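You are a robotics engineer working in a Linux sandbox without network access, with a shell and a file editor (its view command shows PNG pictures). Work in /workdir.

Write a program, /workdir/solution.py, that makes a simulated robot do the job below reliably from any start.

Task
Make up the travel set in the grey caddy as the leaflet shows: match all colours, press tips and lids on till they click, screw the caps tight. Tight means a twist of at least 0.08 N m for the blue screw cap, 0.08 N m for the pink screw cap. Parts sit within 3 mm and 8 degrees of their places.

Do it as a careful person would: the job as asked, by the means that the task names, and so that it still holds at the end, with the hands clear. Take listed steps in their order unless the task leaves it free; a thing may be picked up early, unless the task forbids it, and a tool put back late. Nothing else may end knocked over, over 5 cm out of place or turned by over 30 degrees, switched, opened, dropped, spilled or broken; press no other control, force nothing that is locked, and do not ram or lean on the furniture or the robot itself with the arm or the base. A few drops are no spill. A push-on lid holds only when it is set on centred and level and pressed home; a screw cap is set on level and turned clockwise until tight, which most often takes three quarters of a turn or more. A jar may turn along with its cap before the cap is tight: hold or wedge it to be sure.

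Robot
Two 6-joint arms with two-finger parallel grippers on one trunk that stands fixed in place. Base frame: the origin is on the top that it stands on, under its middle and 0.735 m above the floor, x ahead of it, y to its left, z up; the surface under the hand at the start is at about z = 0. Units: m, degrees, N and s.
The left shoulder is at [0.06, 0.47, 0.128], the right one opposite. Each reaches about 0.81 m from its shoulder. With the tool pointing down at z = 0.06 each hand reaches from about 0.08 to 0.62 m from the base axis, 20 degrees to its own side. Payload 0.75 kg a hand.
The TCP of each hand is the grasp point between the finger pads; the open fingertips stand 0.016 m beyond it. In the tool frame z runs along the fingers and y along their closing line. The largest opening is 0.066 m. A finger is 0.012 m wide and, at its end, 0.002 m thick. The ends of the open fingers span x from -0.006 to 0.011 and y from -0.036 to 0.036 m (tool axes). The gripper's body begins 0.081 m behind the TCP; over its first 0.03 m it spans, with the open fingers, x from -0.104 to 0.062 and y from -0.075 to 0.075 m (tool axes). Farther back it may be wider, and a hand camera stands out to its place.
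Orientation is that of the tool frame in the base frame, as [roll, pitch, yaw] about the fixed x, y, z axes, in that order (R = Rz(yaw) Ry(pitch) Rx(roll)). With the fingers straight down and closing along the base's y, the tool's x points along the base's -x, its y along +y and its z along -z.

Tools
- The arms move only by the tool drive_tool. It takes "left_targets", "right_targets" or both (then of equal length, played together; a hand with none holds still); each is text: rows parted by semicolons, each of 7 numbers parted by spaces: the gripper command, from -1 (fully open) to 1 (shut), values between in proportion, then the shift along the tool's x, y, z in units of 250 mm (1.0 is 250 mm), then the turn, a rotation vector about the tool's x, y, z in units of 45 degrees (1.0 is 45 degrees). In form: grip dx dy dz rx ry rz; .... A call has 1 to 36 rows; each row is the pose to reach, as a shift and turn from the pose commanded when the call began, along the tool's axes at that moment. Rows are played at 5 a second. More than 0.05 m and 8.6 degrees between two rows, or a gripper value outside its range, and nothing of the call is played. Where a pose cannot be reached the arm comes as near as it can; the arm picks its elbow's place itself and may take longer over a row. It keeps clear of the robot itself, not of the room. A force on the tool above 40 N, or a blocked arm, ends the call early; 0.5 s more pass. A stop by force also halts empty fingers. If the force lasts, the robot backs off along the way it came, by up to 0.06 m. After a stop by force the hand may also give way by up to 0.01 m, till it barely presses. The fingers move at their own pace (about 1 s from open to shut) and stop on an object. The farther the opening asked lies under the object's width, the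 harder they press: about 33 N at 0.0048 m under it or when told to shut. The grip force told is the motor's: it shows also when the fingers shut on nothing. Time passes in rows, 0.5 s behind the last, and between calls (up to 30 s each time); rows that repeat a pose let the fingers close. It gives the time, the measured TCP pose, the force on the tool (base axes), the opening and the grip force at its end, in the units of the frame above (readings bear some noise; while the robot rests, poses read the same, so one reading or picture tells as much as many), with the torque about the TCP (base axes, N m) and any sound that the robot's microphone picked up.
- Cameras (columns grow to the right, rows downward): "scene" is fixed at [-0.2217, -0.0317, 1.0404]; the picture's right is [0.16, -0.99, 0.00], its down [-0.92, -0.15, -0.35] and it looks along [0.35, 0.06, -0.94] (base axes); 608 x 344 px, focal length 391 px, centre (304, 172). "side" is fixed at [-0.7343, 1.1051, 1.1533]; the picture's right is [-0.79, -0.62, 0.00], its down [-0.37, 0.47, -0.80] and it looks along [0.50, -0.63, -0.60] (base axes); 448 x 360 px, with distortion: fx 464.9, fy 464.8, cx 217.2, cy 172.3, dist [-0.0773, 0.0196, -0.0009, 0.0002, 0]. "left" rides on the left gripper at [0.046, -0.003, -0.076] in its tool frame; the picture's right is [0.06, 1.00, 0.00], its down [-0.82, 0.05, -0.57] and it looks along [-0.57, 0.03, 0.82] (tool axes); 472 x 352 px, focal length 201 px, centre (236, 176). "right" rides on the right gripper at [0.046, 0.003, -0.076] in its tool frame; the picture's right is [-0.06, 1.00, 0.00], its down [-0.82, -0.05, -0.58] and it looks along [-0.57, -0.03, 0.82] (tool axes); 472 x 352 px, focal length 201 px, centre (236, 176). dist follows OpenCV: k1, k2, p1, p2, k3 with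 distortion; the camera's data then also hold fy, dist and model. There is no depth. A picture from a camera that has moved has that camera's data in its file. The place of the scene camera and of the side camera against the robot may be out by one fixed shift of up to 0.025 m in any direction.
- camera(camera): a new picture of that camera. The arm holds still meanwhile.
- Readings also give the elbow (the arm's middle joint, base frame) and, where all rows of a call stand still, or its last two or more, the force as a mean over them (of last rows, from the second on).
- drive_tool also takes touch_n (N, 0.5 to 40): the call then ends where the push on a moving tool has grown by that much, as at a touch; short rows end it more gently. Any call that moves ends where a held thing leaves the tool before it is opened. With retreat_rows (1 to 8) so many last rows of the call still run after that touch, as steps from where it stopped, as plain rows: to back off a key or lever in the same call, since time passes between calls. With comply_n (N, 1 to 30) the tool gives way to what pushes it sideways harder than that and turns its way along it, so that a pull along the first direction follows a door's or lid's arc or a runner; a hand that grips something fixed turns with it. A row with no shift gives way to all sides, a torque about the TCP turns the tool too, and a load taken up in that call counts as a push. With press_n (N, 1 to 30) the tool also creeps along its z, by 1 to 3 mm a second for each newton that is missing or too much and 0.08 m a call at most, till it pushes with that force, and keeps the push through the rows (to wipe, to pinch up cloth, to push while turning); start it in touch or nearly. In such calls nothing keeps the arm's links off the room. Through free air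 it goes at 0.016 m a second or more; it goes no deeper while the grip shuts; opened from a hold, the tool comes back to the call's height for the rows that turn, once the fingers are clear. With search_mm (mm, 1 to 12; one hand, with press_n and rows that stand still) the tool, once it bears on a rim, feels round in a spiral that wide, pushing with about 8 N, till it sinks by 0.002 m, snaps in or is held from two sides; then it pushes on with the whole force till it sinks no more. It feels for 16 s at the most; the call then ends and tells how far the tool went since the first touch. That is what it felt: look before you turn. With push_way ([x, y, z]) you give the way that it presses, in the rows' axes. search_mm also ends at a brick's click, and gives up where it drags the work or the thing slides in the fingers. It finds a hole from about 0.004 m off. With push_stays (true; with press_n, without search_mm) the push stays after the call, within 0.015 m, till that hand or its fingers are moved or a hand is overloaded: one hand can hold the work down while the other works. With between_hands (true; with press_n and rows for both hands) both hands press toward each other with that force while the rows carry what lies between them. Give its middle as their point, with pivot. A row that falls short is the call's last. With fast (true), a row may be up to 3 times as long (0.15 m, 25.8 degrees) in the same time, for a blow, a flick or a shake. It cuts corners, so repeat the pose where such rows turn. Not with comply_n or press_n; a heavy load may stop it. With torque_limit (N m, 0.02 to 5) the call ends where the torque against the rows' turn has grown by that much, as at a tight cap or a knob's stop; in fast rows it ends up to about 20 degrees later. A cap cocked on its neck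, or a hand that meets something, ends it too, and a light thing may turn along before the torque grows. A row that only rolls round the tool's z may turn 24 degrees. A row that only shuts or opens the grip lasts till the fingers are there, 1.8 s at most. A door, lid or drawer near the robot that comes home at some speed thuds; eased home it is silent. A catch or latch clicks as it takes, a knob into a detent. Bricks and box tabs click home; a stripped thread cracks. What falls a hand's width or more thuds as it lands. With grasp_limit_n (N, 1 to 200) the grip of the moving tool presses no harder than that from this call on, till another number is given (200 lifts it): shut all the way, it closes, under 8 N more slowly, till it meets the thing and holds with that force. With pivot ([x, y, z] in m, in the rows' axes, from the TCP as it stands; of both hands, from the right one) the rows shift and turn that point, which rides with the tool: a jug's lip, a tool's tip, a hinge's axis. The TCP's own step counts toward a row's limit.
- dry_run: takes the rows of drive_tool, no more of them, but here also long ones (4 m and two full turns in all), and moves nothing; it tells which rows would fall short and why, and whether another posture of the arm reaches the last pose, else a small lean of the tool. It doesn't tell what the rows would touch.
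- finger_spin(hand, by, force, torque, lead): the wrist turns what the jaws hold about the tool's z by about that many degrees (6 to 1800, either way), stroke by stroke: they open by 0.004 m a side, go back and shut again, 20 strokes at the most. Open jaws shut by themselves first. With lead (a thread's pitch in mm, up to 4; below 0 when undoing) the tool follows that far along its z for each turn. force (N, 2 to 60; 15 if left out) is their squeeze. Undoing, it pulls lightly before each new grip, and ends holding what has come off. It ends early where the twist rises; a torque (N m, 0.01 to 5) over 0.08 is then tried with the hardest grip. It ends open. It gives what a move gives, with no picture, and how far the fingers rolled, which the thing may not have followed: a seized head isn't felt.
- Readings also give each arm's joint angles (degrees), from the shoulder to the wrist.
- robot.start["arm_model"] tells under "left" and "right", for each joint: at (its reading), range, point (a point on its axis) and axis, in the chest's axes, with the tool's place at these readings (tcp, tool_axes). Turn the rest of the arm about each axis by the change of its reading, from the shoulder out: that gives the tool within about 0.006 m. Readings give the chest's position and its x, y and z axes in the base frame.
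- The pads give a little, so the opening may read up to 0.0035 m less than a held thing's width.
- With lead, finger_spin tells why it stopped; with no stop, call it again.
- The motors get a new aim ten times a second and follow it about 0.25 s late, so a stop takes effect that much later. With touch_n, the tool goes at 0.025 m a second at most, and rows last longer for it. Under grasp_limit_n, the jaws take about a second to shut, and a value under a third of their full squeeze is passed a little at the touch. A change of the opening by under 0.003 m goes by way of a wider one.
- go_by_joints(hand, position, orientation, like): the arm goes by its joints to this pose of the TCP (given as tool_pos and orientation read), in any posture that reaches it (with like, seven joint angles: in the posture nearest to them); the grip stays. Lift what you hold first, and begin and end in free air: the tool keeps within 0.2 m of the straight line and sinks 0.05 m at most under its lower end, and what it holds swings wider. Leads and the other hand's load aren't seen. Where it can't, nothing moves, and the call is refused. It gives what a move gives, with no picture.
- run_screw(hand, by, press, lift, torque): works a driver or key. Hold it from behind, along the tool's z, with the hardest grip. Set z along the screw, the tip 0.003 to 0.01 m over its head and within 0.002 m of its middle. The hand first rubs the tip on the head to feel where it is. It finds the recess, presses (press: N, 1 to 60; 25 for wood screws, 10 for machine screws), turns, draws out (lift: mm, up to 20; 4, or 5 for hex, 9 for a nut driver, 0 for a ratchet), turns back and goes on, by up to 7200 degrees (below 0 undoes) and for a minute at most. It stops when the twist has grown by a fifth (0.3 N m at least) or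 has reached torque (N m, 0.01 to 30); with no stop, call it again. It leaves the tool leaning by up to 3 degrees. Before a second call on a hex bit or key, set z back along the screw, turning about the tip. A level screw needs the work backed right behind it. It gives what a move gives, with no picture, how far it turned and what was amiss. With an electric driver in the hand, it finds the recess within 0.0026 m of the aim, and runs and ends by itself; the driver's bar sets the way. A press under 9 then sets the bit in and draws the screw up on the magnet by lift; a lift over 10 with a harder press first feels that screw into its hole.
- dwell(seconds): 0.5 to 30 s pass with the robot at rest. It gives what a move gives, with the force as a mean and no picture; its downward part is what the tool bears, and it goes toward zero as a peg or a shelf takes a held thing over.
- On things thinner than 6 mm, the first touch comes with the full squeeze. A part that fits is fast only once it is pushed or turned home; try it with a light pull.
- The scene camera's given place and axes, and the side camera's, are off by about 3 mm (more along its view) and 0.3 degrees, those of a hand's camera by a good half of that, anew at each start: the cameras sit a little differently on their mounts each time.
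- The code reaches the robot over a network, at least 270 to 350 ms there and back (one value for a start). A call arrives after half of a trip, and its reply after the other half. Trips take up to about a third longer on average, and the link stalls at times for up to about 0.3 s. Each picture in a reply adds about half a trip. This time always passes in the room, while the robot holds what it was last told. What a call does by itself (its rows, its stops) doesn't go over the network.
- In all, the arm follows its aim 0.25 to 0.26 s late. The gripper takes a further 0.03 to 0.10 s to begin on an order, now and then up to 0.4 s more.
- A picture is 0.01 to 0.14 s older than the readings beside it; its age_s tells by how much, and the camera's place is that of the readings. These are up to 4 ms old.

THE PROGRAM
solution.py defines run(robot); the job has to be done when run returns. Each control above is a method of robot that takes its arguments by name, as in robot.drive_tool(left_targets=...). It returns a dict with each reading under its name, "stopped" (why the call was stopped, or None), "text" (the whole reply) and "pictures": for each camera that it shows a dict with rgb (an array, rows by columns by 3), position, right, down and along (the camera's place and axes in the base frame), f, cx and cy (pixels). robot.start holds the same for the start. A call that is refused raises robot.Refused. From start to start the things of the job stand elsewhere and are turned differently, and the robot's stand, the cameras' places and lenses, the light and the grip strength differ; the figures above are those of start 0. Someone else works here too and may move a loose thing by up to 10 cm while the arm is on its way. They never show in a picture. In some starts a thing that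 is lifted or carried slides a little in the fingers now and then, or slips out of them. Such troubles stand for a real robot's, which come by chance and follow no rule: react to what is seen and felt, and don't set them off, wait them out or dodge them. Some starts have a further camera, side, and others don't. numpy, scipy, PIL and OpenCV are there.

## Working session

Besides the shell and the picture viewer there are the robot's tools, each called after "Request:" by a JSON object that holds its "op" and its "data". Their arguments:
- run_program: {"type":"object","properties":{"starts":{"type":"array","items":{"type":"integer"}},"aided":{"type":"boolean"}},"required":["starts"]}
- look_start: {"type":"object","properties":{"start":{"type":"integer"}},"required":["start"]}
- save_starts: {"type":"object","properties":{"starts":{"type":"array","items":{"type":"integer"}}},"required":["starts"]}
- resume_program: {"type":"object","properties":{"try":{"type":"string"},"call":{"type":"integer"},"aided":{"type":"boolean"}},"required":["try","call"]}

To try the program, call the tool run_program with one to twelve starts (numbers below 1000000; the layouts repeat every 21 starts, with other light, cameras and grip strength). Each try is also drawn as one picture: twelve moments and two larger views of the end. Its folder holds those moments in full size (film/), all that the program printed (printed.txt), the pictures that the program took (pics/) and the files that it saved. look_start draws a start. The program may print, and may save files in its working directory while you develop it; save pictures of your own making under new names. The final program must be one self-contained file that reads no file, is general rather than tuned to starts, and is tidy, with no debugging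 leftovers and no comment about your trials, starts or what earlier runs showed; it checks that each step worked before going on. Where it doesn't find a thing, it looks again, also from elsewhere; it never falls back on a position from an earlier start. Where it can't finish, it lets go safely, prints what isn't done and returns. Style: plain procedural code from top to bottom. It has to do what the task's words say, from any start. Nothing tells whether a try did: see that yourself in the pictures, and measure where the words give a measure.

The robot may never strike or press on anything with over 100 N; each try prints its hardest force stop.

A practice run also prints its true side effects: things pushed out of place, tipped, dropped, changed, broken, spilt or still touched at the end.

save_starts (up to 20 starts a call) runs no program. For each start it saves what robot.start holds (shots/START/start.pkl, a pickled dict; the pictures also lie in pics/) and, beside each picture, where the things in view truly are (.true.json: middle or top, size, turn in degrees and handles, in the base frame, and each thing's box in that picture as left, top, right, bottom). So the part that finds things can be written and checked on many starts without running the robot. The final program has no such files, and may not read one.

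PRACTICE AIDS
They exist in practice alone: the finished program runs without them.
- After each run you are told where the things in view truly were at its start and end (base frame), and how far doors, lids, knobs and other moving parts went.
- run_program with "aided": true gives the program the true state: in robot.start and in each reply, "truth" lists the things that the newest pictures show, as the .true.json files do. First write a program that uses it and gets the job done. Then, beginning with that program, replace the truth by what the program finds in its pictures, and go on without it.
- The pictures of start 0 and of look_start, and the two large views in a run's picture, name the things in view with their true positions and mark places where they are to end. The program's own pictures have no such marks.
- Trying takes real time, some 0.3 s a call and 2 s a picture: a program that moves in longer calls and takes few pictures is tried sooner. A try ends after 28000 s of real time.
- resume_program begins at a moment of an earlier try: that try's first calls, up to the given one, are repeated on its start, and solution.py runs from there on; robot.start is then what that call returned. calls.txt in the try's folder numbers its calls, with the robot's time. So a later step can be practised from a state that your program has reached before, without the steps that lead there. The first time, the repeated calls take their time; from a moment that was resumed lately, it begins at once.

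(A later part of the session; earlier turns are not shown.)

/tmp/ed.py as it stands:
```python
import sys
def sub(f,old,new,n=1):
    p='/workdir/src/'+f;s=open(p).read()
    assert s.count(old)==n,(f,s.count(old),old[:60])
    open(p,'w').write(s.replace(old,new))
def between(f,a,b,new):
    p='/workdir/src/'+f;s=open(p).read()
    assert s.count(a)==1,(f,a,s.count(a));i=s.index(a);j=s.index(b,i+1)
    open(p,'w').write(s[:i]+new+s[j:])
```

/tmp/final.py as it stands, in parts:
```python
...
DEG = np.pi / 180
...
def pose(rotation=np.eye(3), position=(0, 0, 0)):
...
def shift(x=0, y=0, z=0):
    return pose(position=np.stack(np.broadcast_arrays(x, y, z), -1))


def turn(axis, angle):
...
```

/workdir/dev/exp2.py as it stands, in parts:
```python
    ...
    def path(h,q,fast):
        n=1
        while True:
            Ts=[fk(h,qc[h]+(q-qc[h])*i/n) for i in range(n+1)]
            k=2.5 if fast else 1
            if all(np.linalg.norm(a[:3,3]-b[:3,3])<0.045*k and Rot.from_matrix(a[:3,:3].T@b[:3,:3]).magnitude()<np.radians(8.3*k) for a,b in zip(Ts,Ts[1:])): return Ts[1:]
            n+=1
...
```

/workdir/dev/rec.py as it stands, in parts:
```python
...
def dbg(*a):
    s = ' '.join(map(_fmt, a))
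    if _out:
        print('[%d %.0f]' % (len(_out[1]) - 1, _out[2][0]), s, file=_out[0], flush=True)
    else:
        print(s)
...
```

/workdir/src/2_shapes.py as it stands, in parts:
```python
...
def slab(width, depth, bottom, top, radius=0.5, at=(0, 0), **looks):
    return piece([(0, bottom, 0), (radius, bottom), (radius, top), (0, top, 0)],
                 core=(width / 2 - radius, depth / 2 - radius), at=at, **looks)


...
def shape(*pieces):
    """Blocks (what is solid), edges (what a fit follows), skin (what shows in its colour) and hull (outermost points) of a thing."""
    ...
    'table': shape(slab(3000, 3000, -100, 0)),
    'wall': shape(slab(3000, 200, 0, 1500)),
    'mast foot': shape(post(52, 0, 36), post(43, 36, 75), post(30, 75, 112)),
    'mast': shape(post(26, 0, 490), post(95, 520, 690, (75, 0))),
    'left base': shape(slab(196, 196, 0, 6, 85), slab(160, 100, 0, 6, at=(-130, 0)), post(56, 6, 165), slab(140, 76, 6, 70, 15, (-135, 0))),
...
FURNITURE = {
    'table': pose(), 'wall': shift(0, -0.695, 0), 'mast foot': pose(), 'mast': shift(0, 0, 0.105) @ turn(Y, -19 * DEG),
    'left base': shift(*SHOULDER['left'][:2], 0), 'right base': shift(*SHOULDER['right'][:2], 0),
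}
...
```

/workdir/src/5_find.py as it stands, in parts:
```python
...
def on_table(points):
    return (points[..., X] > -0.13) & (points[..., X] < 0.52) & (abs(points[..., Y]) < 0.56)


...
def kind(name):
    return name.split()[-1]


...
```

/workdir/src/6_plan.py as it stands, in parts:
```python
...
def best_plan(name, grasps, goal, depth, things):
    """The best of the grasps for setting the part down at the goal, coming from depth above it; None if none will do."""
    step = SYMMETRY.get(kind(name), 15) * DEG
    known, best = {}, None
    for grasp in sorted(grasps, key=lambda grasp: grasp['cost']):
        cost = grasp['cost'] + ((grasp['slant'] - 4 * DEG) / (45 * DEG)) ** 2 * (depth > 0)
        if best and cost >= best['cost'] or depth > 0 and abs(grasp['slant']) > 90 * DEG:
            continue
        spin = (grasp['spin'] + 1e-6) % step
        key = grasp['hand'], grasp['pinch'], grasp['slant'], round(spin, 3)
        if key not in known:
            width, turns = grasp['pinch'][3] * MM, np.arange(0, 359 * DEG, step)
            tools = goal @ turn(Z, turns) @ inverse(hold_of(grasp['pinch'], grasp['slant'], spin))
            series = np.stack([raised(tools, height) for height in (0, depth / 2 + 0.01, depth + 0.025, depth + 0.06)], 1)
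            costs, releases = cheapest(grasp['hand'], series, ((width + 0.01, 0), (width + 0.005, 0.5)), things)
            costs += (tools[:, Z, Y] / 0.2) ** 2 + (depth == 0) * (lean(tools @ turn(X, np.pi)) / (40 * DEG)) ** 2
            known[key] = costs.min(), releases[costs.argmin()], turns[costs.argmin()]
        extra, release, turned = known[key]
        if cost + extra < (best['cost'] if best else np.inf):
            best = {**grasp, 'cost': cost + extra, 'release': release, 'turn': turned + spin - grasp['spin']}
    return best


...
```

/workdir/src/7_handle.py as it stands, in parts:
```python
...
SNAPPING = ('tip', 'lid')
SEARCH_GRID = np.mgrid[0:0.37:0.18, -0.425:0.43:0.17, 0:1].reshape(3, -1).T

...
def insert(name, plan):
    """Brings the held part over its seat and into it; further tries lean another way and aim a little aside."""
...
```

View /workdir/v/a.png

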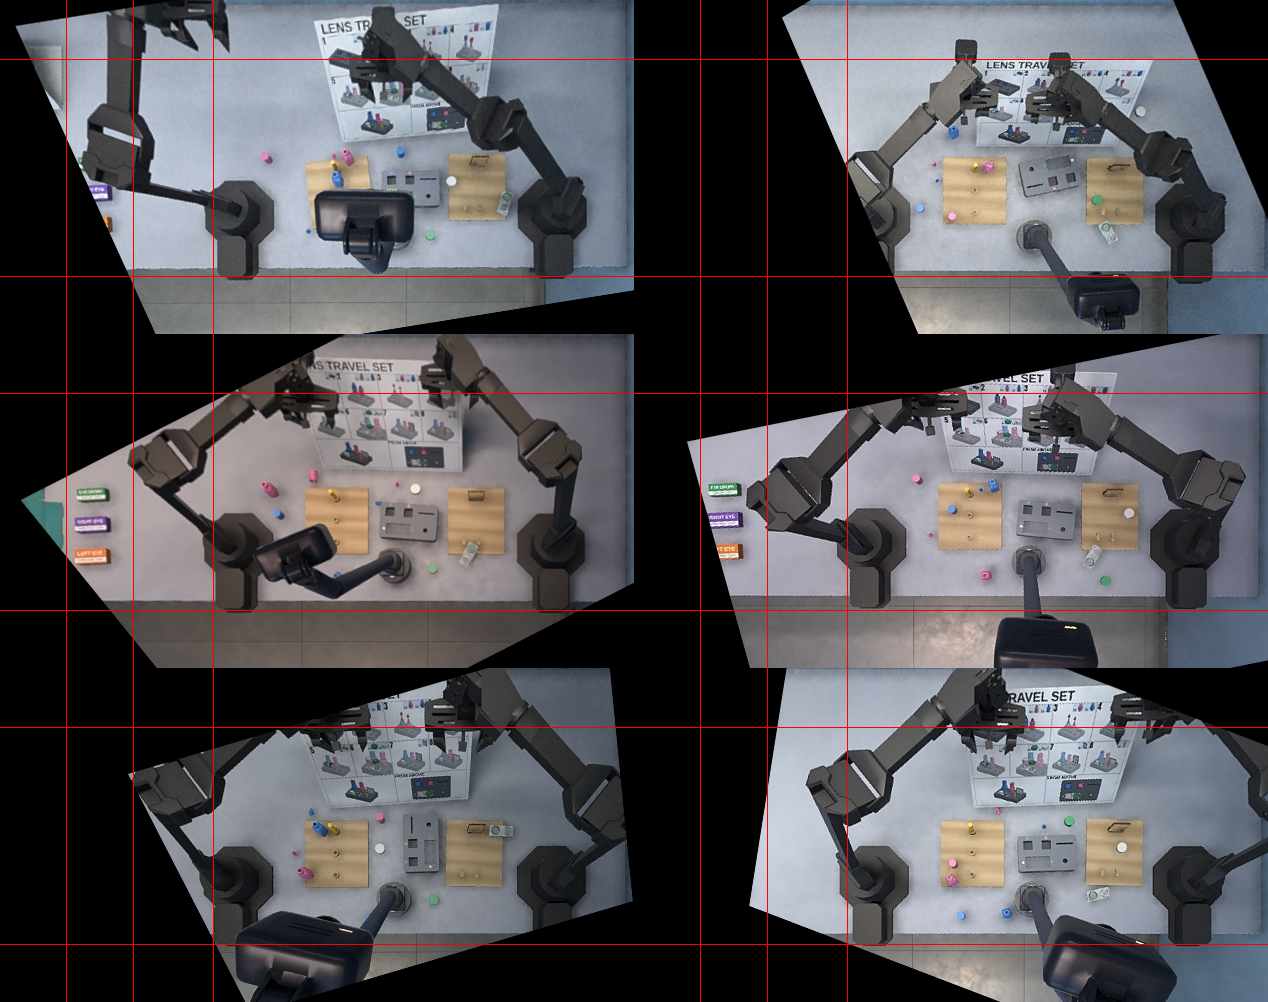

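```bash
cd /workdir; sed -n 180,208p runs/037_start166/dbg.txt | cut -c1-170; echo ...; sed -n 313,332p runs/037_start166/dbg.txt | cut -c1-170; echo ...;  sed -n 383,440p runs/037_start166/dbg.txt | cut -c1-170
```

```text
[192 305] PLAN pink cap cost=3.19 effort=0.02 hand=right slant=1.47 spin=0.00 opening=0.04 release=0.03 turn=5.50 (0 21 8 23) from [135.9 56.3 11.8] 90.19
[192 305] SHOVE None
[197 322]   caddy 0 0.87 107.30 [-0.1 -0.3 0.2 0.0 -0.1 0.1]
[197 322]   review pink cap 0.88 68.59 [-0.1 0.4 -0.3]
[199 324]   loose pink cap 0.71 68.61 [0.1 0.2 -1.5 0.1 -0.0 0.1] tilt 89.78
[201 326]   loose pink cap 0.70 142.55 [-0.0 0.1 0.4 -0.0 0.0 -0.1] tilt 89.81
[202 328]     trim [-0.5 -0.6 -3.5] [-0.2 0.1 0.2]
[203 330]     trim [-0.5 -0.3 -0.7] [-0.1 0.0 0.1]
[204 330]   loose pink cap 0.66 208.37 [0.0 0.1 -0.1 -0.1 0.0 -0.0] tilt 89.91
[205 332]     squeeze 200 21.00 2.50
[205 332]   gripped 21.00
[205 332]   hold [0.0 0.0 0.3 -0.0 0.1 -0.0]
[206 332]   held pink cap 0.53 59.41 [-0.3 0.0 0.0 0.0 0.1 0.0]
[209 338]   held pink cap 0.54 60.72 [1.0 -0.1 -0.1 -0.0 0.2 0.1]
[209 338]   caddy 1 0.00 0.00 [0.0 0.0 0.0 0.0 0.0 0.0]
[209 338]   caddy 4 0.68 12.86 [1.8 -3.0 0.1 0.1 0.0 -1.4]
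[209 338]   caddy 4 0.68 12.86 [1.8 -3.0 0.1 0.1 0.0 -1.4]
[209 338]   caddy 4 0.30 7.93 [-0.3 2.8 0.9 0.1 -0.0 0.6]
[209 338]   caddy 4 0.68 12.86 [1.8 -3.1 0.1 0.1 0.0 -1.4]
[209 338]   caddy 4 0.68 12.86 [1.8 -3.1 0.1 0.1 0.0 -1.4]
[209 338]   way [0.2 1.0 0.0] [0.2 1.0 -0.0]
[211 340]   held pink cap 0.51 56.85 [1.0 -0.2 -0.0 -0.0 0.1 0.1]
[211 340]   caddy 1 0.36 9.00 [1.9 -1.3 -0.4 0.0 0.1 -0.3]
[211 340]   caddy 4 0.34 51.76 [0.7 0.2 -0.5 0.4 0.4 0.0]
[211 340]   caddy 4 0.36 54.33 [0.4 0.5 -0.5 0.5 0.5 -0.0]
[211 340]   caddy 4 0.29 45.44 [-6.1 4.3 0.7 -1.3 -0.3 -6.8]
[211 340]   caddy 4 0.38 58.33 [-2.1 3.1 0.8 -1.4 -0.3 -1.5]
[211 340]   caddy 4 0.43 64.35 [-1.6 3.1 -1.2 0.8 0.4 -1.7]
[211 340] TROUBLE pink cap the caddy is not where it was
...
[372 616] PLAN pink cap cost=2.56 effort=0.28 hand=right slant=1.26 spin=0.00 opening=0.04 release=0.03 turn=3.67 (0 21 8 23) from [327.4 -417.6 12.9] 89.92
[372 616] SHOVE None
[374 626]   review pink cap 0.99 58.19 [0.7 0.4 -0.3]
[376 628]   loose pink cap 0.96 64.07 [-0.4 -0.0 -0.4 0.1 -0.0 -0.1] tilt 89.97
[378 630]   loose pink cap 0.95 129.45 [0.1 -0.2 0.2 -0.1 0.0 -0.1] tilt 89.91
[379 632]     trim [-0.1 0.3 0.7] [0.2 0.0 -0.1]
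[380 632]   loose pink cap 0.93 192.31 [-0.1 0.0 0.1 -0.1 0.0 0.1] tilt 89.84
[381 634]     squeeze 200 21.30 -0.20
[381 634]   gripped 21.30
[381 634]   hold [0.6 0.0 -1.8 -0.3 0.1 -0.1]
[382 634]   held pink cap 0.92 64.43 [0.5 0.1 0.0 -0.0 -0.1 0.2]
[385 641]   held pink cap 0.13 9.00 [-0.1 0.1 0.0 -0.0 -0.0 0.0]
[385 641]   SLID 0.64 70.26 [0.7 0.6 2.2 -1.7 3.2 -0.3]
[385 641]   caddy 1 0.00 0.00 [0.0 0.0 0.0 0.0 0.0 0.0]
[385 641]   caddy 4 0.50 56.31 [-2.0 1.9 0.2 1.3 -0.3 -2.5]
[385 641]   caddy 4 0.50 56.30 [-1.9 1.9 0.2 1.3 -0.3 -2.5]
[385 641]   caddy 4 0.45 49.11 [0.7 0.2 -1.5 -0.1 -0.1 -0.4]
[385 641]   caddy 4 0.39 45.48 [3.3 1.2 0.0 -0.1 -0.0 0.7]
[385 641]   caddy 4 0.45 49.11 [0.7 0.1 -1.5 -0.1 -0.2 -0.4]
[385 641] TROUBLE pink cap the caddy is not where it was
...
[470 784] PLAN pink cap cost=2.08 effort=1.12 hand=right slant=0.84 spin=0.00 opening=0.04 release=0.03 turn=5.50 (0 21 8 23) from [360.4 -419.6 11.3] 89.25
[470 784] SHOVE None
[472 792]   review pink cap 0.90 49.51 [-0.7 0.2 -1.1]
[474 794]   loose pink cap 0.98 71.67 [-0.4 -0.5 0.1 -0.4 0.7 0.0] tilt 90.00
[476 796]   loose pink cap 0.98 144.86 [0.1 0.0 0.1 0.0 -0.0 -0.1] tilt 89.95
[477 798]     trim [-0.5 -1.1 0.5] [-0.3 0.2 -0.4]
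[478 800]     trim [0.2 0.2 0.3] [-0.2 0.0 -0.1]
[479 800]   loose pink cap 0.95 212.03 [0.3 0.2 0.6 0.0 -0.1 0.1] tilt 89.89
[480 802]     squeeze 200 21.30 0.40
[480 802]   gripped 21.30
[480 802]   hold [-0.0 0.0 -1.1 0.1 -0.2 0.1]
[481 802]   held pink cap 0.82 61.50 [-0.2 0.3 -0.0 0.0 -0.1 -0.0]
[484 808]   held pink cap 0.28 21.00 [0.1 0.1 0.0 -0.0 0.0 0.1]
[484 808]   caddy 1 0.89 198.93 [-0.2 -0.2 0.3 -0.2 0.3 0.3]
[484 808]   host pink bottle 0.85 25.50 [0.2 0.1 -0.0 0.1 0.2 -0.0]
[484 808]   way [0.3 1.0 0.0] [0.3 1.0 -0.0]
[484 808]     trim [-0.4 1.3 -13.5] [0.8 0.8 0.3]
[485 810]     trim [-0.1 -0.1 2.9] [0.1 0.2 -0.2]
[486 812]     trim [1.0 0.8 2.0] [0.5 -0.2 -0.2]
[487 813]     trim [0.0 0.1 0.8] [0.2 -0.1 -0.0]
[491 817]   held pink cap 0.20 15.00 [0.1 -0.0 0.0 0.0 -0.0 -0.0]
[491 817]   caddy 1 0.84 196.39 [0.2 -0.1 0.4 -0.3 0.2 -0.0]
[491 817]   host pink bottle 0.94 43.50 [-0.2 0.2 0.0 -0.8 -0.4 -0.1]
[493 818]   held pink cap 0.24 18.00 [0.1 -0.0 0.0 0.0 -0.0 -0.0]
[493 818]   caddy 1 0.93 220.03 [-0.2 -0.0 0.4 0.1 0.1 -0.3]
[493 818]   host pink bottle 0.79 45.00 [-0.0 0.1 0.0 -0.3 0.2 -0.1]
[493 818]   hangs 0.40 24.00 stands 0.88 45.00
[493 818]     trim [-1.4 -1.6 9.1] [-0.6 -2.8 -0.3]
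[494 821]     trim [-1.1 0.8 3.1] [0.4 0.1 0.2]
[495 822]     trim [-0.3 0.0 0.8] [-0.0 0.0 0.1]
[499 826]   held pink cap 0.18 13.50 [0.0 0.1 0.0 -0.0 -0.0 0.1]
[499 826]   caddy 1 0.85 207.48 [0.3 -0.2 0.4 -0.5 0.1 0.3]
[499 826]   host pink bottle 0.94 48.00 [-0.2 0.0 0.0 -0.7 0.2 -0.1]
[501 828]   held pink cap 0.22 16.50 [-0.1 0.0 0.0 -0.0 -0.0 0.0]
[501 828]   caddy 1 0.91 219.83 [-0.3 0.3 0.2 0.1 0.2 -0.2]
[501 828]   host pink bottle 0.86 48.00 [0.0 -0.0 0.0 -0.3 0.3 -0.2]
[501 828]   hangs 0.44 27.00 stands 0.91 48.00
[501 828]     trim [-1.1 0.9 8.9] [-0.2 2.8 0.1]
[502 830]     trim [0.8 1.9 4.6] [0.8 0.1 -0.5]
[503 831]     trim [0.2 -0.1 2.4] [0.2 0.2 -0.3]
[504 832]     trim [0.0 0.4 0.5] [0.3 -0.1 0.1]
[508 836]   held pink cap 0.20 15.00 [0.1 0.0 0.0 0.0 -0.0 -0.0]
[508 836]   caddy 1 0.90 214.70 [0.0 -0.3 0.3 0.0 -0.1 -0.2]
[508 836]   host pink bottle 0.97 46.50 [0.1 0.2 0.0 -0.3 0.0 -0.1]
[510 838]   held pink cap 0.26 19.50 [0.2 0.0 0.0 0.0 0.0 -0.0]
[510 838]   caddy 1 0.92 217.05 [-0.3 0.4 0.3 0.2 -0.1 -0.1]
[510 838]   host pink bottle 0.91 43.50 [0.1 0.1 -0.0 -0.2 0.2 -0.2]
[510 838]   hangs 0.37 21.00 stands 0.91 43.50
[510 838] TROUBLE pink cap the pink cap is upside down
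[513 844]   held pink cap 0.40 43.80 [0.0 0.2 0.1 0.0 0.0 -0.1]
[513 844]   SLID 0.74 80.70 [1.7 -0.7 -0.5 -0.1 -0.1 0.0]
[515 848]   down [1.0 -0.3 19.8 0.0 -0.4 0.2] 1.80
[516 850]   down [0.7 -0.2 8.4 -0.1 -0.0 -0.1] 1.00
[517 851]   down [0.7 -0.7 2.5 -0.2 0.0 0.1] 2.00
[518 852]   down [0.3 -0.8 -0.5 -0.3 -0.0 0.1] 1.00
[519 854]   down [0.2 -0.7 -0.6 -0.1 -0.0 0.1] 9.50
[523 858]   review pink cap 0.76 71.66 [-0.1 -0.7 -0.1]
[523 858] ==  pink cap loose
```

```bash
cd /workdir; sed -n 190,225p runs/037_start166/calls.txt | cut -c1-150; cat t61.py | head -30
```

```text
190 301.7 s drive_tool
191 302.9 s drive_tool
192 304.6 s drive_tool
193 315.8 s go_by_joints
194 317.9 s drive_tool
195 319.0 s go_by_joints
196 321.9 s drive_tool
197 322.2 s camera
198 323.9 s drive_tool
199 324.3 s camera
200 326.1 s drive_tool
201 326.5 s camera
202 328.2 s drive_tool
203 329.5 s drive_tool
204 329.9 s camera
205 331.8 s drive_tool
206 332.2 s camera
207 334.1 s drive_tool
208 338.0 s drive_tool
209 338.4 s camera
210 340.2 s drive_tool
211 340.5 s camera
212 342.6 s drive_tool
213 347.6 s drive_tool
214 347.9 s camera
215 349.9 s drive_tool
216 351.3 s drive_tool
217 352.8 s drive_tool
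218 354.2 s drive_tool
219 355.7 s drive_tool
220 357.2 s drive_tool
221 358.4 s drive_tool
222 359.7 s drive_tool
223 361.5 s drive_tool
224 361.9 s camera
225 364.4 s drive_tool
import sys;sys.path.insert(0,'dev')
from snap import *
import solution as S
from solution import *
S.dbg=lambda *a:0
# t61.py name run:call ... : whole pictures with the believed edges of name
name=sys.argv[1];ims=[]
for a in sys.argv[2:]:
    run,c=a.split(':');v=at(S,run,int(c));im=np.ascontiguousarray(v["raw"][...,::-1].copy())
    if name!='-':
        for p in edges_in_view(name,place[name],v,all_but(name))[1]: cv2.circle(im,(int(round(p[0])),int(round(p[1]))),1,(255,0,0),-1)
    cv2.putText(im,a[-10:],(4,16),0,0.5,(0,255,255),2);ims.append(im)
sheet(ims,3)
```

```bash
cd /workdir; export OMP_NUM_THREADS=1 OPENBLAS_NUM_THREADS=1; R=037_start166; python t61.py "pink cap" $R:209 $R:211 $R:385 $R:479 $R:481 $R:484 $R:491 $R:493 $R:513; sed -n 441,500p runs/037_start166/dbg.txt | cut -c1-170 | grep -v "caddy\|host\|trim"
```

```text
[523 858] PLAN pink cap cost=2.22 effort=0.67 hand=right slant=1.05 spin=0.00 opening=0.04 release=0.03 turn=5.76 (0 21 8 23) from [359.9 -420.7 11.2] 90.32
[523 858] SHOVE None
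[525 868]   review pink cap 0.99 56.66 [0.6 -1.0 -0.9]
[527 870]   loose pink cap 0.94 66.73 [-0.7 -0.1 1.3 0.2 0.4 0.3] tilt 89.94
[529 872]   loose pink cap 0.95 135.39 [-0.0 0.0 0.1 0.0 0.0 0.1] tilt 89.89
[532 876]   loose pink cap 0.95 202.63 [0.1 -0.1 -0.1 0.0 0.0 -0.1] tilt 89.85
[533 878]     squeeze 200 21.00 -1.00
[533 878]   gripped 21.00
[533 878]   hold [-0.2 0.0 0.6 0.1 -0.0 0.0]
[534 878]   held pink cap 0.74 51.25 [-0.1 0.1 -0.0 0.0 0.0 -0.1]
[537 884]   held pink cap 0.78 54.64 [1.0 0.2 0.0 0.0 -0.0 -0.1]
[537 884]   way [0.2 1.0 0.0] [0.2 1.0 -0.0]
[542 890]   held pink cap 0.72 50.13 [0.9 0.2 -0.0 0.0 -0.0 -0.0]
[546 896]   hover [1.6 -0.1 5.4 0.1 5.0 0.0]
[547 897]   dip [-2.5 -3.2 -4.4 -1.6 5.3 0.9] 1.40
[548 899]   dip [-1.9 -2.9 -5.3 -1.6 5.1 1.0] 1.40
[549 900]   dip [-1.7 -2.7 -5.5 -1.5 5.1 0.9] 3.50
[550 902]   slide [-2.7 -2.6 -5.7 -1.5 5.0 1.1] 1.30
[551 904]   straight [-4.4 -2.3 -7.0 -1.9 0.4 1.4] 3.00
[552 906]   sink [-3.0 -2.0 -7.5 -0.6 0.1 0.6] 6.30
[556 910]   in seat pink cap 0.98 63.54 free 62.28 [0.2 -0.1 0.2 -0.4 -0.6 1.3] [0.2 -0.3 6.6 0.3 -0.1 0.0]
[556 910] ==  pink cap started
[556 910] SCREW pink cap right -125.15 13
[560 916]   in seat pink cap 0.61 39.97 free 52.93 [2.3 1.9 1.4 10.2 -12.3 0.5] [0.0 -0.3 4.3 0.8 0.1 -0.0]
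[562 918]   in seat pink cap 0.61 39.97 free 52.60 [2.2 1.8 1.4 9.2 -11.9 0.4] [0.0 -0.3 4.3 0.7 0.1 -0.0]
[562 918]   in seat pink cap 0.64 46.04 free 39.00 [2.1 1.9 1.4 12.0 -12.4 -1.0] [-0.0 -0.3 4.7 0.9 0.1 0.0]
[567 924]   in seat pink cap 0.61 39.97 free 52.60 [2.2 1.8 1.4 9.2 -11.9 0.3] [0.0 -0.3 4.4 0.7 0.1 -0.0]
```

View /workdir/v/a.png

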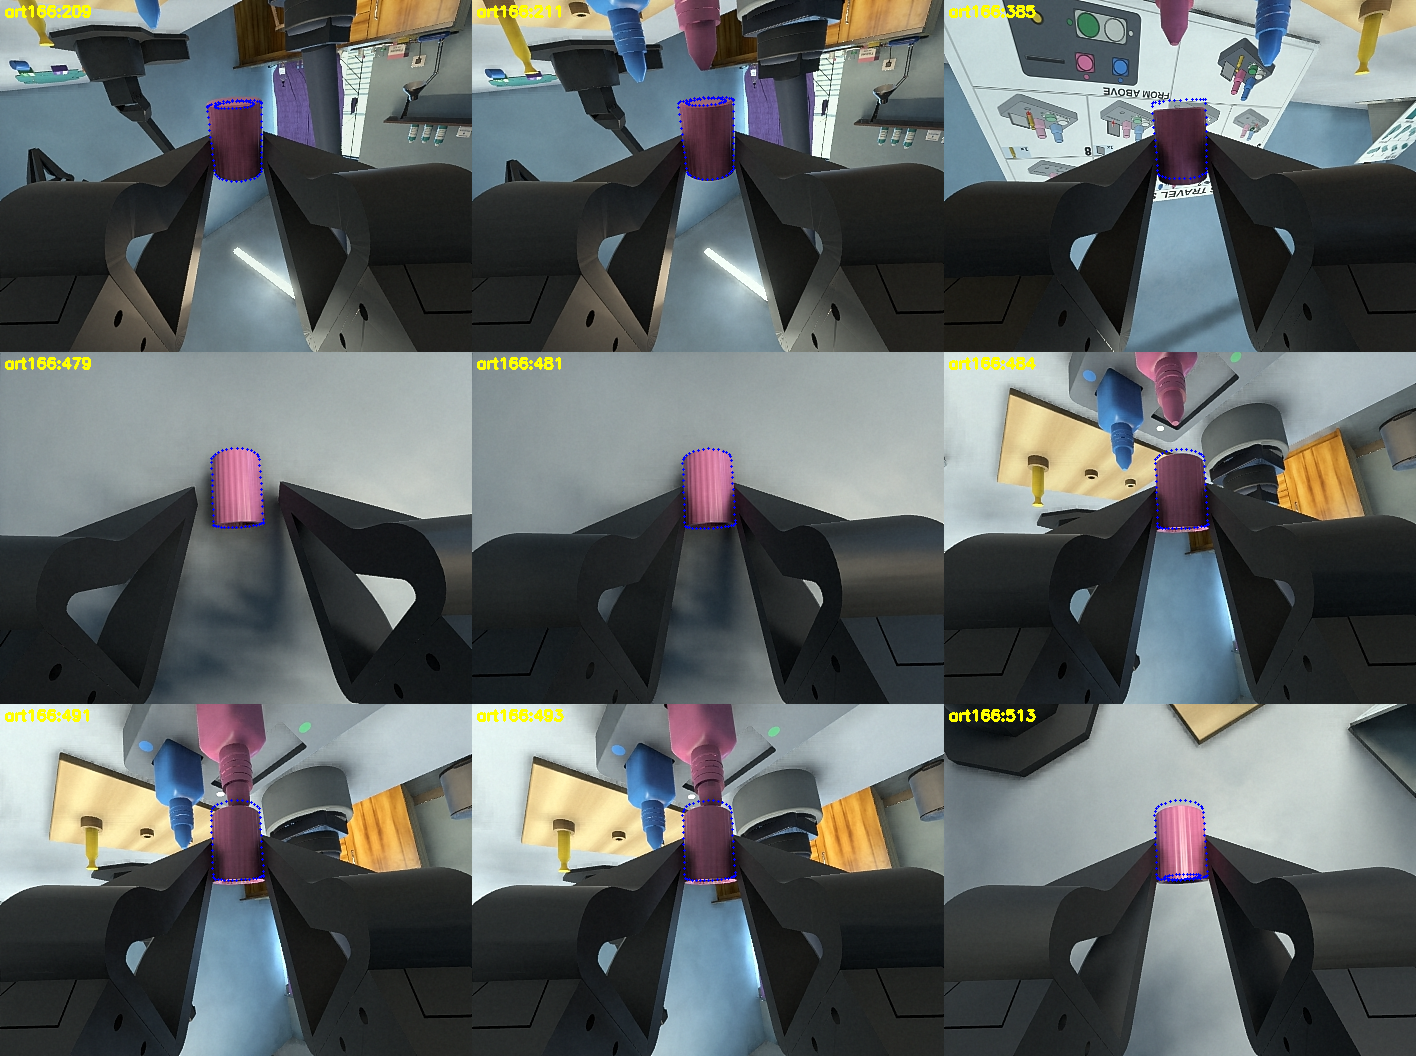

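```bash
cd /workdir; cat > /tmp/t121.py <<'EOF'
import glob,re,collections
st=collections.defaultdict(list)
for f in sorted(glob.glob('runs/0[23]*/dbg.txt')):
    run=f.split('/')[1]
    if int(run[:3])<20: continue
    L=open(f).read().split('\n')
    idx=[i for i,l in enumerate(L) if '] PLAN' in l]
    for i in idx:
        l=L[i]
        m=re.search(r'PLAN (.*?) cost=.*slant=(\S+)',l)
        if not m or 'stop=' in l: continue
        if 'SHOVE (' in L[i+1]: continue
        s=float(m.group(2))
        j=i+1; tr=''
        while j<len(L) and '] == ' not in L[j]:
            if 'TROUBLE' in L[j]: tr=L[j].split('TROUBLE')[1][:70]
            j+=1
        if abs(s)>0.7: st[(m.group(1).split()[-1],round(s,2))].append((run,tr))
for k in sorted(st):
    print(k,len(st[k]),[ (r[:3]+r[9:],t[-32:]) for r,t in st[k] if t])
EOF
python /tmp/t121.py
```

```text
('applicator', -1.05) 2 []
('applicator', 0.84) 5 [('02456', ' do not get round the applicator'), ('02951', 'ror the mirror is not to be seen')]
('applicator', 1.05) 7 []
('bottle', -1.05) 1 []
('bottle', 0.84) 28 [('02313', ' stopped in row 14 (left hand): '), ('02951', ': stopped in row 11 (right hand)'), ('035132', 'le lies otherwise than it seemed'), ('036151', ' blue bottle is not where it was')]
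('bottle', 1.05) 6 [('0206', 'e bottle the caddy does not show'), ('02948', 'rs do not get round the blue tip')]
('cap', -1.26) 4 [('0215', ' cap the blue cap does not go in')]
('cap', -1.05) 1 []
('cap', -0.84) 3 [('0205', ' cap the blue cap does not go in')]
('cap', 0.84) 31 [('0205', ' cap the blue cap does not go in'), ('0215', 'ap lies otherwise than it seemed'), ('026103', 'ap lies otherwise than it seemed'), ('035124', 'ap lies otherwise than it seemed'), ('035133', 'opped in row 8 (left hand): the '), ('037166', 'the pink cap is not where it was'), ('037166', ' cap the pink cap is upside down')]
('cap', 1.05) 4 [('035131', ' cap the blue cap does not go in')]
('cap', 1.26) 8 [('0205', 'blue cap the caddy does not show'), ('0205', 'blue cap the caddy does not show'), ('0215', ' cap the blue cap does not go in'), ('035131', ' cap the blue cap does not go in'), ('037166', 'ap the caddy is not where it was')]
('cap', 1.47) 9 [('026103', 'at of the pink cap does not show'), ('02943', 'at of the blue cap does not show'), ('030115', 'at of the blue cap does not show'), ('035124', 'at of the pink cap does not show'), ('037166', 'opped in row 10 (left hand): the'), ('037166', 'ap the caddy is not where it was')]
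('lid', -1.05) 1 [('02453', 'lid the green lid does not go in')]
('lid', -0.84) 3 [('02453', 'lid the green lid does not go in')]
('lid', 0.84) 10 [('02443', 'lid the green lid does not go in'), ('02443', 'lid the green lid does not go in'), ('02453', 'lid the green lid does not go in'), ('02553', 'lid the green lid does not go in')]
('lid', 1.05) 1 []
('mirror', 0.84) 2 []
('mirror', 1.05) 4 []
('tip', -1.26) 5 [('035133', 'ip the caddy is not where it was'), ('036154', 'fingers have missed the blue tip')]
('tip', -1.05) 3 [('02943', 'fingers have missed the blue tip'), ('037162', 'rs do not get round the pink tip')]
('tip', 1.05) 5 [('036149', 'fingers have missed the blue tip'), ('037162', 'fingers have missed the pink tip')]
('tip', 1.26) 28 [('02314', 'fingers have missed the blue tip'), ('02318', 'fingers have missed the pink tip'), ('030118', 'fingers have missed the blue tip'), ('030122', 'tip the blue tip has slipped out'), ('030122', 'fingers have missed the blue tip'), ('035133', 'fingers have missed the blue tip'), ('036154', 'fingers have missed the blue tip')]
('tip', 1.47) 29 [('0205', 'fingers have missed the blue tip'), ('0205', 'blue tip the caddy does not show'), ('0205', 'blue tip the caddy does not show'), ('026106', 'ip lies otherwise than it seemed'), ('030112', 'opped in row 4 (left hand): the '), ('035130', 'ip the caddy is not where it was'), ('035130', 'ip the caddy is not where it was')]
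```

```bash
cd /workdir; cat > /tmp/e1.py <<'EOF'
import sys; sys.path.insert(0,'/tmp')
from ed import *
sub('5_find.py',"(points[..., X] < 0.52) & (abs(points[..., Y]) < 0.56)","(points[..., X] < 0.6) & (points[..., Y] > -0.6) & (points[..., Y] < 0.83)")
sub('7_handle.py',"SEARCH_GRID = np.mgrid[0:0.37:0.18, -0.425:0.43:0.17, 0:1]","SEARCH_GRID = np.mgrid[0:0.41:0.2, -0.45:0.75:0.19, 0:1]")
sub('2_shapes.py',"""    'wall': shape(slab(3000, 200, 0, 1500)),
""","""    'wall': shape(slab(3000, 200, 0, 1500)),
    'clutter': shape(slab(3000, 600, 0, 60), slab(3000, 400, 0, 250, at=(0, 40))),
""")
sub('2_shapes.py',"""    'table': pose(), 'wall': shift(0, -0.695, 0), 'mast foot': pose(), 'mast': shift(0, 0, 0.105) @ turn(Y, -19 * DEG),
""","""    'table': pose(), 'wall': shift(0, -0.695, 0), 'clutter': shift(0, 1.14, 0),
    'mast foot': pose(), 'mast': shift(0, 0, 0.105) @ turn(Y, -19 * DEG),
""")
sub('6_plan.py',"""        cost = grasp['cost'] + ((grasp['slant'] - 4 * DEG) / (45 * DEG)) ** 2 * (depth > 0)
""","""        # From under a cap that is held nearly level, the camera does not see the caddy.
        blind = kind(name) == 'cap' and grasp['slant'] > 66 * DEG
        cost = grasp['cost'] + (((grasp['slant'] - 4 * DEG) / (45 * DEG)) ** 2 + 5 * blind) * (depth > 0)
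""")
EOF
python /tmp/e1.py; cat dev/x_resume.py; sed -n 170,192p runs/037_start166/calls.txt; sed -n 163,179p runs/037_start166/dbg.txt | cut -c1-170
```

```text
def from_look(robot, run, call):
    p, st, a = _pickle.load(open('/workdir/runs/%s/snap.pkl' % run, 'rb'))[call]
    arms.update(a); place.clear(); place.update(p); status.update(st)
    session.update(robot=robot, work='caddy', tried=[], moved=[], astray=False, vain={n: [] for n in SEATS},
                   offered={n for n in SEATS if st[n] in ('done', 'started')},
                   fast={n for n in SEATS if st[n] == 'done' and kind(n) in ('tip', 'lid', 'cap')})
    note(robot.start)


def experiment(robot):
    run, call, *names = open('/workdir/resume.txt').read().strip().split(',')
    from_look(robot, run, int(call))
    if names:
        for name in names:
            for attempt in range(6):
                if ready(name): work_on(name, attempt in (2, 4))
    else:
        make_up_set()
    for hand in sorted(HANDS, key=parked): park(hand)
    print(status)
170 268.4 s drive_tool
171 270.1 s drive_tool
172 271.8 s drive_tool
173 273.1 s drive_tool
174 274.3 s drive_tool
175 276.2 s drive_tool
176 276.6 s camera
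177 286.3 s drive_tool
178 286.6 s camera
179 288.5 s drive_tool
180 288.9 s camera
181 290.5 s drive_tool
182 290.9 s camera
183 292.6 s drive_tool
184 293.0 s camera
185 294.5 s drive_tool
186 294.9 s camera
187 296.6 s drive_tool
188 297.0 s camera
189 298.9 s drive_tool
190 301.7 s drive_tool
191 302.9 s drive_tool
192 304.6 s drive_tool
[176 276] PLAN blue cap cost=4.13 effort=0.58 hand=left slant=1.47 spin=0.00 opening=0.04 release=0.03 turn=1.05 (0 21 8 23) from [139.4 298.5 12.0] 90.10
[176 276] SHOVE None
[178 286]   review blue cap 0.86 66.56 [-0.9 0.2 -1.3]
[180 288]   loose blue cap 0.84 79.92 [-0.1 -0.3 -0.7 0.0 -0.0 -0.4] tilt 90.03
[182 290]   loose blue cap 0.83 169.50 [-0.0 0.0 -0.1 0.0 0.0 0.4] tilt 90.02
[183 293]     trim [0.2 0.0 1.0] [-0.1 -0.4 -0.8]
[184 293]   loose blue cap 0.75 238.22 [-0.1 0.1 0.0 0.0 -0.0 0.0] tilt 90.01
[184 293]     trim [-0.1 -0.5 1.5] [-0.1 -0.5 -0.8]
[185 294]     trim [-0.2 -0.1 -0.5] [0.1 0.0 -0.1]
[186 294]   loose blue cap 0.81 254.59 [0.1 -0.0 0.1 0.0 0.0 0.1] tilt 90.01
[187 297]     squeeze 200 21.00 0.30
[187 297]   gripped 21.00
[187 297]   hold [-0.2 -0.0 0.6 -0.2 -0.1 -0.0]
[188 297]   held blue cap 0.64 70.81 [-0.2 0.2 -0.0 0.0 0.0 0.2]
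[190 302]    > drive_tool stopped in row 10 (left hand): the held thing left the tool; the commanded pose is now the measured one
[190 302] TROUBLE blue cap the left arm was stopped: stopped in row 10 (left hand): the held thing left the tool; the commanded pose is now the measured one
[192 305] ==  pink cap loose
```

```bash
cd /workdir; echo "037_start166,197,blue cap,pink cap" > resume.txt; ./build.sh dev/rec.py dev/aid.py dev/x_resume.py; cat build.sh; tail -30 dev/aid.py
```

```text
2556 solution.py
#!/bin/bash
# usage: build.sh [extra files]  -> solution.py
cd /workdir; cat src/[0-9]_*.py "$@" > solution.py; python -m py_compile solution.py && wc -l solution.py

NAMES={'travel caddy':'caddy','flat lens case':'case','pocket mirror':'mirror','lens applicator':'applicator','travel set leaflet':'leaflet','first travel set parts board':'left board','second travel set parts board':'right board'}
def short(n): return NAMES.get(n) or n.split()[0]+' '+n.split()[-1]
def all_truth():
    d={}
    for e in _out[1] if _out else ():
        for t in e[2].get('truth') or []: d[short(t['name'])]=t
    return d
def rel(name,plan,way=np.array([1.,0,0])):
    o=offset(place[name],mouth_of(name,plan));A=np.array([way,np.cross(UP,way),[0,0,1]]);return np.r_[A@o[:3]/MM,A@o[3:]/DEG]
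def dbg_truth(name):
    tr=all_truth()
    if name in tr and 'caddy' in tr:
        c=tr['caddy'];t=tr[name];p=mapped(inverse(shift(*c['centre'][:2],0)@turn(Z,c['yaw']*DEG)),np.array(t['centre'],float))/MM
        dbg('  TRUTH',name,status[name],'in caddy',p[:2],t['foot_top_z'],'yaw',t['yaw']-c['yaw'],'tilt',t.get('tilt',0))
def dbg_checkpoint(tag):
    if not _out: return
    dbg('CHECKPOINT',tag,'call',len(_out[1])-1)
    _pickle.dump((arms,place,status,{k:v for k,v in session.items() if k not in('robot',)}),open('ck_%s.pkl'%tag.replace(' ','_'),'wb'))
def restore(robot,run,tag):
    a,p,st,s=_pickle.load(open('/workdir/runs/%s/ck_%s.pkl'%(run,tag.replace(' ','_')),'rb'))
    arms.update(a);place.clear();place.update(p);status.update(st);session.update(vain={n:[] for n in SEATS});session.update(s,robot=robot)
```

Request:
{"op": "resume_program", "data": {"try": "037_start166", "call": 197}}

```text
start 166: the program ran to its end; ended at 774 s after 278 calls; force stops 0; side effects: none; picture: runs/038_start166/film.png
truly, at the start (base frame, m): travel caddy middle [0.138, -0.053, 0.014], turned -91.0 degrees; blue dropper bottle middle [0.035, 0.131, 0.041], turned 77.0 degrees; pink dropper bottle middle [0.227, -0.099, 0.033], turned 150.0 degrees; flat lens case middle [0.048, -0.253, 0.019], turned 5.0 degrees; pocket mirror middle [0.206, -0.245, 0.037], turned -90.0 degrees; lens applicator middle [0.197, 0.167, 0.038], turned -93.0 degrees; blue screw cap middle [0.136, 0.297, 0.011], turned -1.0 degrees; pink screw cap middle [0.133, 0.055, 0.011], turned -4.0 degrees; white press lid middle [0.038, -0.151, 0.01], turned -25.0 degrees; green press lid middle [0.16, -0.214, 0.014], turned -96.0 degrees; travel set leaflet middle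 [0.392, 0.029, 0.133], turned -86.0 degrees; first travel set parts board middle [0.132, 0.17, 0.01], turned -93.0 degrees; second travel set parts board middle [0.14, -0.245, 0.011], turned -90.0 degrees
truly, at the end (base frame, m): travel caddy middle [0.141, -0.049, 0.014], turned -92.0 degrees; blue dropper bottle middle [0.167, 0.006, 0.041], turned 178.0 degrees; pink dropper bottle middle [0.165, -0.048, 0.041], turned -94.0 degrees; flat lens case middle [0.048, -0.253, 0.019], turned 5.0 degrees; pocket mirror middle [0.206, -0.245, 0.037], turned -90.0 degrees; lens applicator middle [0.197, 0.167, 0.038], turned -93.0 degrees; blue screw cap middle [0.167, 0.006, 0.079], turned -109.0 degrees; pink screw cap middle [0.165, -0.048, 0.079], turned -3.0 degrees; white press lid middle [0.038, -0.151, 0.01], turned -25.0 degrees; green press lid middle [0.16, -0.214, 0.014], turned -96.0 degrees; second travel set parts board middle [0.14, -0.245, 0.011], turned -90.0 degrees; first travel set parts board middle [0.132, 0.17, 0.01], turned -93.0 degrees; travel set leaflet middle [0.392, 0.029, 0.133], turned -86.0 degrees
pink cap: the pink cap is upside down
{'blue bottle': 'done', 'pink bottle': 'done', 'blue tip': 'done', 'pink tip': 'done', 'blue cap': 'done', 'pink cap': 'done', 'case': 'loose', 'green lid': 'loose', 'white lid': 'loose', 'mirror': 'loose', 'applicator': 'loose'}
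```

```bash
cd /workdir; ./build.sh dev/rec.py dev/aid.py; grep -n "TROUBLE\|SLID\|EARLY\|MOVED\|SHOVE (\|pop\|thud\|crack\|REFUSED\|PLAN\|hunt" runs/038_start166/dbg.txt | cut -c1-200 | head -50
```

```text
2534 solution.py
2:[3 325]   hunt blue cap [83.3 233.1 24.1] ([227.9 734.7 12.7] 0.99 0.58 16.72 1)
3:[7 333]   hunt blue cap [227.9 734.7 12.7] ([226.2 730.9 12.3] 0.79 0.81 54.21 2)
5:[7 333] PLAN blue cap cost=2.08 effort=1.13 hand=left slant=0.84 spin=0.00 opening=0.04 release=0.03 turn=1.05 (0 21 8 23) from [226.2 730.9 12.3] 90.02
39:[39 384]   SLID 0.79 60.03 [1.3 1.4 0.8 -2.2 1.0 -0.0]
128:[109 496] PLAN pink cap cost=3.83 effort=2.14 hand=left slant=1.05 spin=0.00 opening=0.04 release=0.03 turn=0.26 (0 21 8 23) from [135.8 56.6 11.6] 90.20
181:[148 559] TROUBLE pink cap the pink cap is upside down
190:[161 582] PLAN pink cap cost=4.14 effort=0.02 hand=left slant=-1.47 spin=3.14 opening=0.04 release=0.03 turn=-1.57 stop=[326.7 352.3 11.4 90.0] (0 21 8 23) from [339.7 360.4 10.5] 89.98
209:[184 622] PLAN pink cap cost=2.09 effort=1.11 hand=left slant=0.84 spin=0.00 opening=0.04 release=0.03 turn=0.26 (0 21 8 23) from [340.4 360.2 9.7] 89.84
```

```bash
cd /workdir; export OMP_NUM_THREADS=1 OPENBLAS_NUM_THREADS=1; sed -n 128,209p runs/038_start166/dbg.txt | cut -c1-170 | grep -v "caddy\|host\|trim"; cat t57.py
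```

```text
[109 496] PLAN pink cap cost=3.83 effort=2.14 hand=left slant=1.05 spin=0.00 opening=0.04 release=0.03 turn=0.26 (0 21 8 23) from [135.8 56.6 11.6] 90.20
[109 496] SHOVE None
[111 512]   review pink cap 0.98 55.54 [0.0 -0.2 -1.0]
[113 514]   loose pink cap 0.91 57.99 [-0.1 -0.5 -1.7 -0.0 0.0 0.2] tilt 90.04
[115 517]   loose pink cap 0.86 120.90 [-0.0 1.1 2.1 0.2 -0.0 0.1] tilt 89.80
[118 520]   loose pink cap 0.81 171.79 [0.1 0.1 0.2 -0.2 0.0 -0.0] tilt 89.97
[119 522]     squeeze 200 21.00 -0.60
[119 522]   gripped 21.00
[119 522]   hold [-1.4 0.0 0.2 0.2 0.0 0.1]
[120 522]   held pink cap 0.89 62.12 [-0.2 0.3 -0.1 0.0 0.1 -0.0]
[123 529]   held pink cap 0.79 54.98 [-0.2 0.3 -0.0 0.0 0.0 -0.0]
[123 529]   way [0.2 -1.0 0.0] [0.2 -1.0 -0.0]
[127 534]   held pink cap 0.77 53.83 [-0.2 0.3 -0.0 -0.0 0.0 0.0]
[129 536]   held pink cap 0.72 50.48 [-0.2 0.3 -0.0 0.0 0.0 -0.1]
[129 536]   hangs 0.03 1.50 stands 0.60 23.72
[136 545]   held pink cap 0.79 54.84 [-0.1 0.3 -0.0 0.0 0.0 -0.0]
[138 547]   held pink cap 0.79 54.83 [-0.2 0.2 -0.0 0.0 0.0 -0.0]
[138 547]   hangs 0.26 12.00 stands 0.67 26.68
[146 557]   held pink cap 0.68 47.27 [-0.2 0.3 -0.0 0.0 0.0 -0.1]
[148 559]   held pink cap 0.73 51.17 [-0.2 0.3 -0.0 0.0 0.0 -0.0]
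[148 559]   hangs 0.22 10.50 stands 0.69 23.77
[148 559] TROUBLE pink cap the pink cap is upside down
[151 568]   held pink cap 0.91 63.61 [-0.1 0.4 0.0 -0.0 -0.0 -0.0]
[153 571]   down [0.1 0.7 18.1 0.2 0.2 -0.2] 1.90
[154 573]   down [0.2 0.3 7.5 0.1 0.3 0.2] 1.40
[155 574]   down [-0.8 0.4 3.0 0.2 -0.0 -0.4] 1.00
[156 576]   down [-1.2 0.5 -0.2 0.2 -0.1 -0.5] 1.60
[157 577]   down [-1.4 0.4 -1.3 0.1 -0.0 -0.5] 7.90
[161 582]   review pink cap 0.96 63.52 [-0.2 0.4 -1.0]
[161 582] ==  pink cap loose
[161 582] PLAN pink cap cost=4.14 effort=0.02 hand=left slant=-1.47 spin=3.14 opening=0.04 release=0.03 turn=-1.57 stop=[326.7 352.3 11.4 90.0] (0 21 8 23) from [339.7 36
[161 582] SHOVE None
[163 592]   review pink cap 0.98 55.34 [0.3 0.2 -1.2]
[165 594]   loose pink cap 0.99 67.58 [-0.1 -0.1 0.4 0.1 -0.0 0.4] tilt 89.99
[167 596]   loose pink cap 0.96 136.05 [-0.1 0.3 0.0 0.0 -0.0 0.0] tilt 90.00
[169 598]   loose pink cap 0.94 202.60 [-0.1 -0.1 -0.1 0.0 0.0 -0.2] tilt 90.01
[170 600]     squeeze 200 21.00 5.90
[170 600]   gripped 21.00
[170 600]   hold [0.8 -0.0 -1.0 -0.1 -0.2 0.0]
[171 600]   held pink cap 0.86 63.31 [-0.4 0.3 -0.0 0.0 0.0 0.2]
[174 608]   held pink cap 0.76 60.32 [-0.5 0.3 0.0 0.0 0.1 0.0]
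[176 612]   down [0.2 0.3 19.2 0.2 0.2 0.0] 1.40
[177 613]   down [-0.5 0.3 7.2 0.2 0.2 -0.1] 1.50
[178 615]   down [0.2 0.2 2.9 0.2 0.2 -0.2] 1.50
[179 616]   down [0.1 0.3 -0.7 0.1 0.2 -0.1] 1.80
[180 618]   down [-0.1 0.3 -1.8 0.1 0.2 -0.2] 5.10
[184 622]   review pink cap 0.98 68.06 [0.3 0.3 -1.8]
[184 622] ==  pink cap loose
[184 622] PLAN pink cap cost=2.09 effort=1.11 hand=left slant=0.84 spin=0.00 opening=0.04 release=0.03 turn=0.26 (0 21 8 23) from [340.4 360.2 9.7] 89.84
import sys;sys.path.insert(0,'dev')
from snap import *
import solution as S
S.dbg=lambda *a:0
# t57.py name run:call ... : raw and overlay crops
name=sys.argv[1];ims=[]
for a in sys.argv[2:]:
    run,c=a.split(':');run='019_start'+run if len(run)<3 else run;v=at(S,run,int(c))
    for d in (0,1):
        im=patch_of(S,v,name,S.place[name],250,draw=d);cv2.putText(im,a[-7:],(4,16),0,0.5,(0,255,255),2);ims.append(im)
sheet(ims,6)
```

```bash
cd /workdir; export OMP_NUM_THREADS=1 OPENBLAS_NUM_THREADS=1; R=038_start166; python t57.py "pink cap" $R:111 $R:113 $R:115 $R:118 $R:120 $R:151 $R:163 $R:165 $R:167 037_start166:197 037_start166:199 037_start166:201
```

```text
(no output)
```

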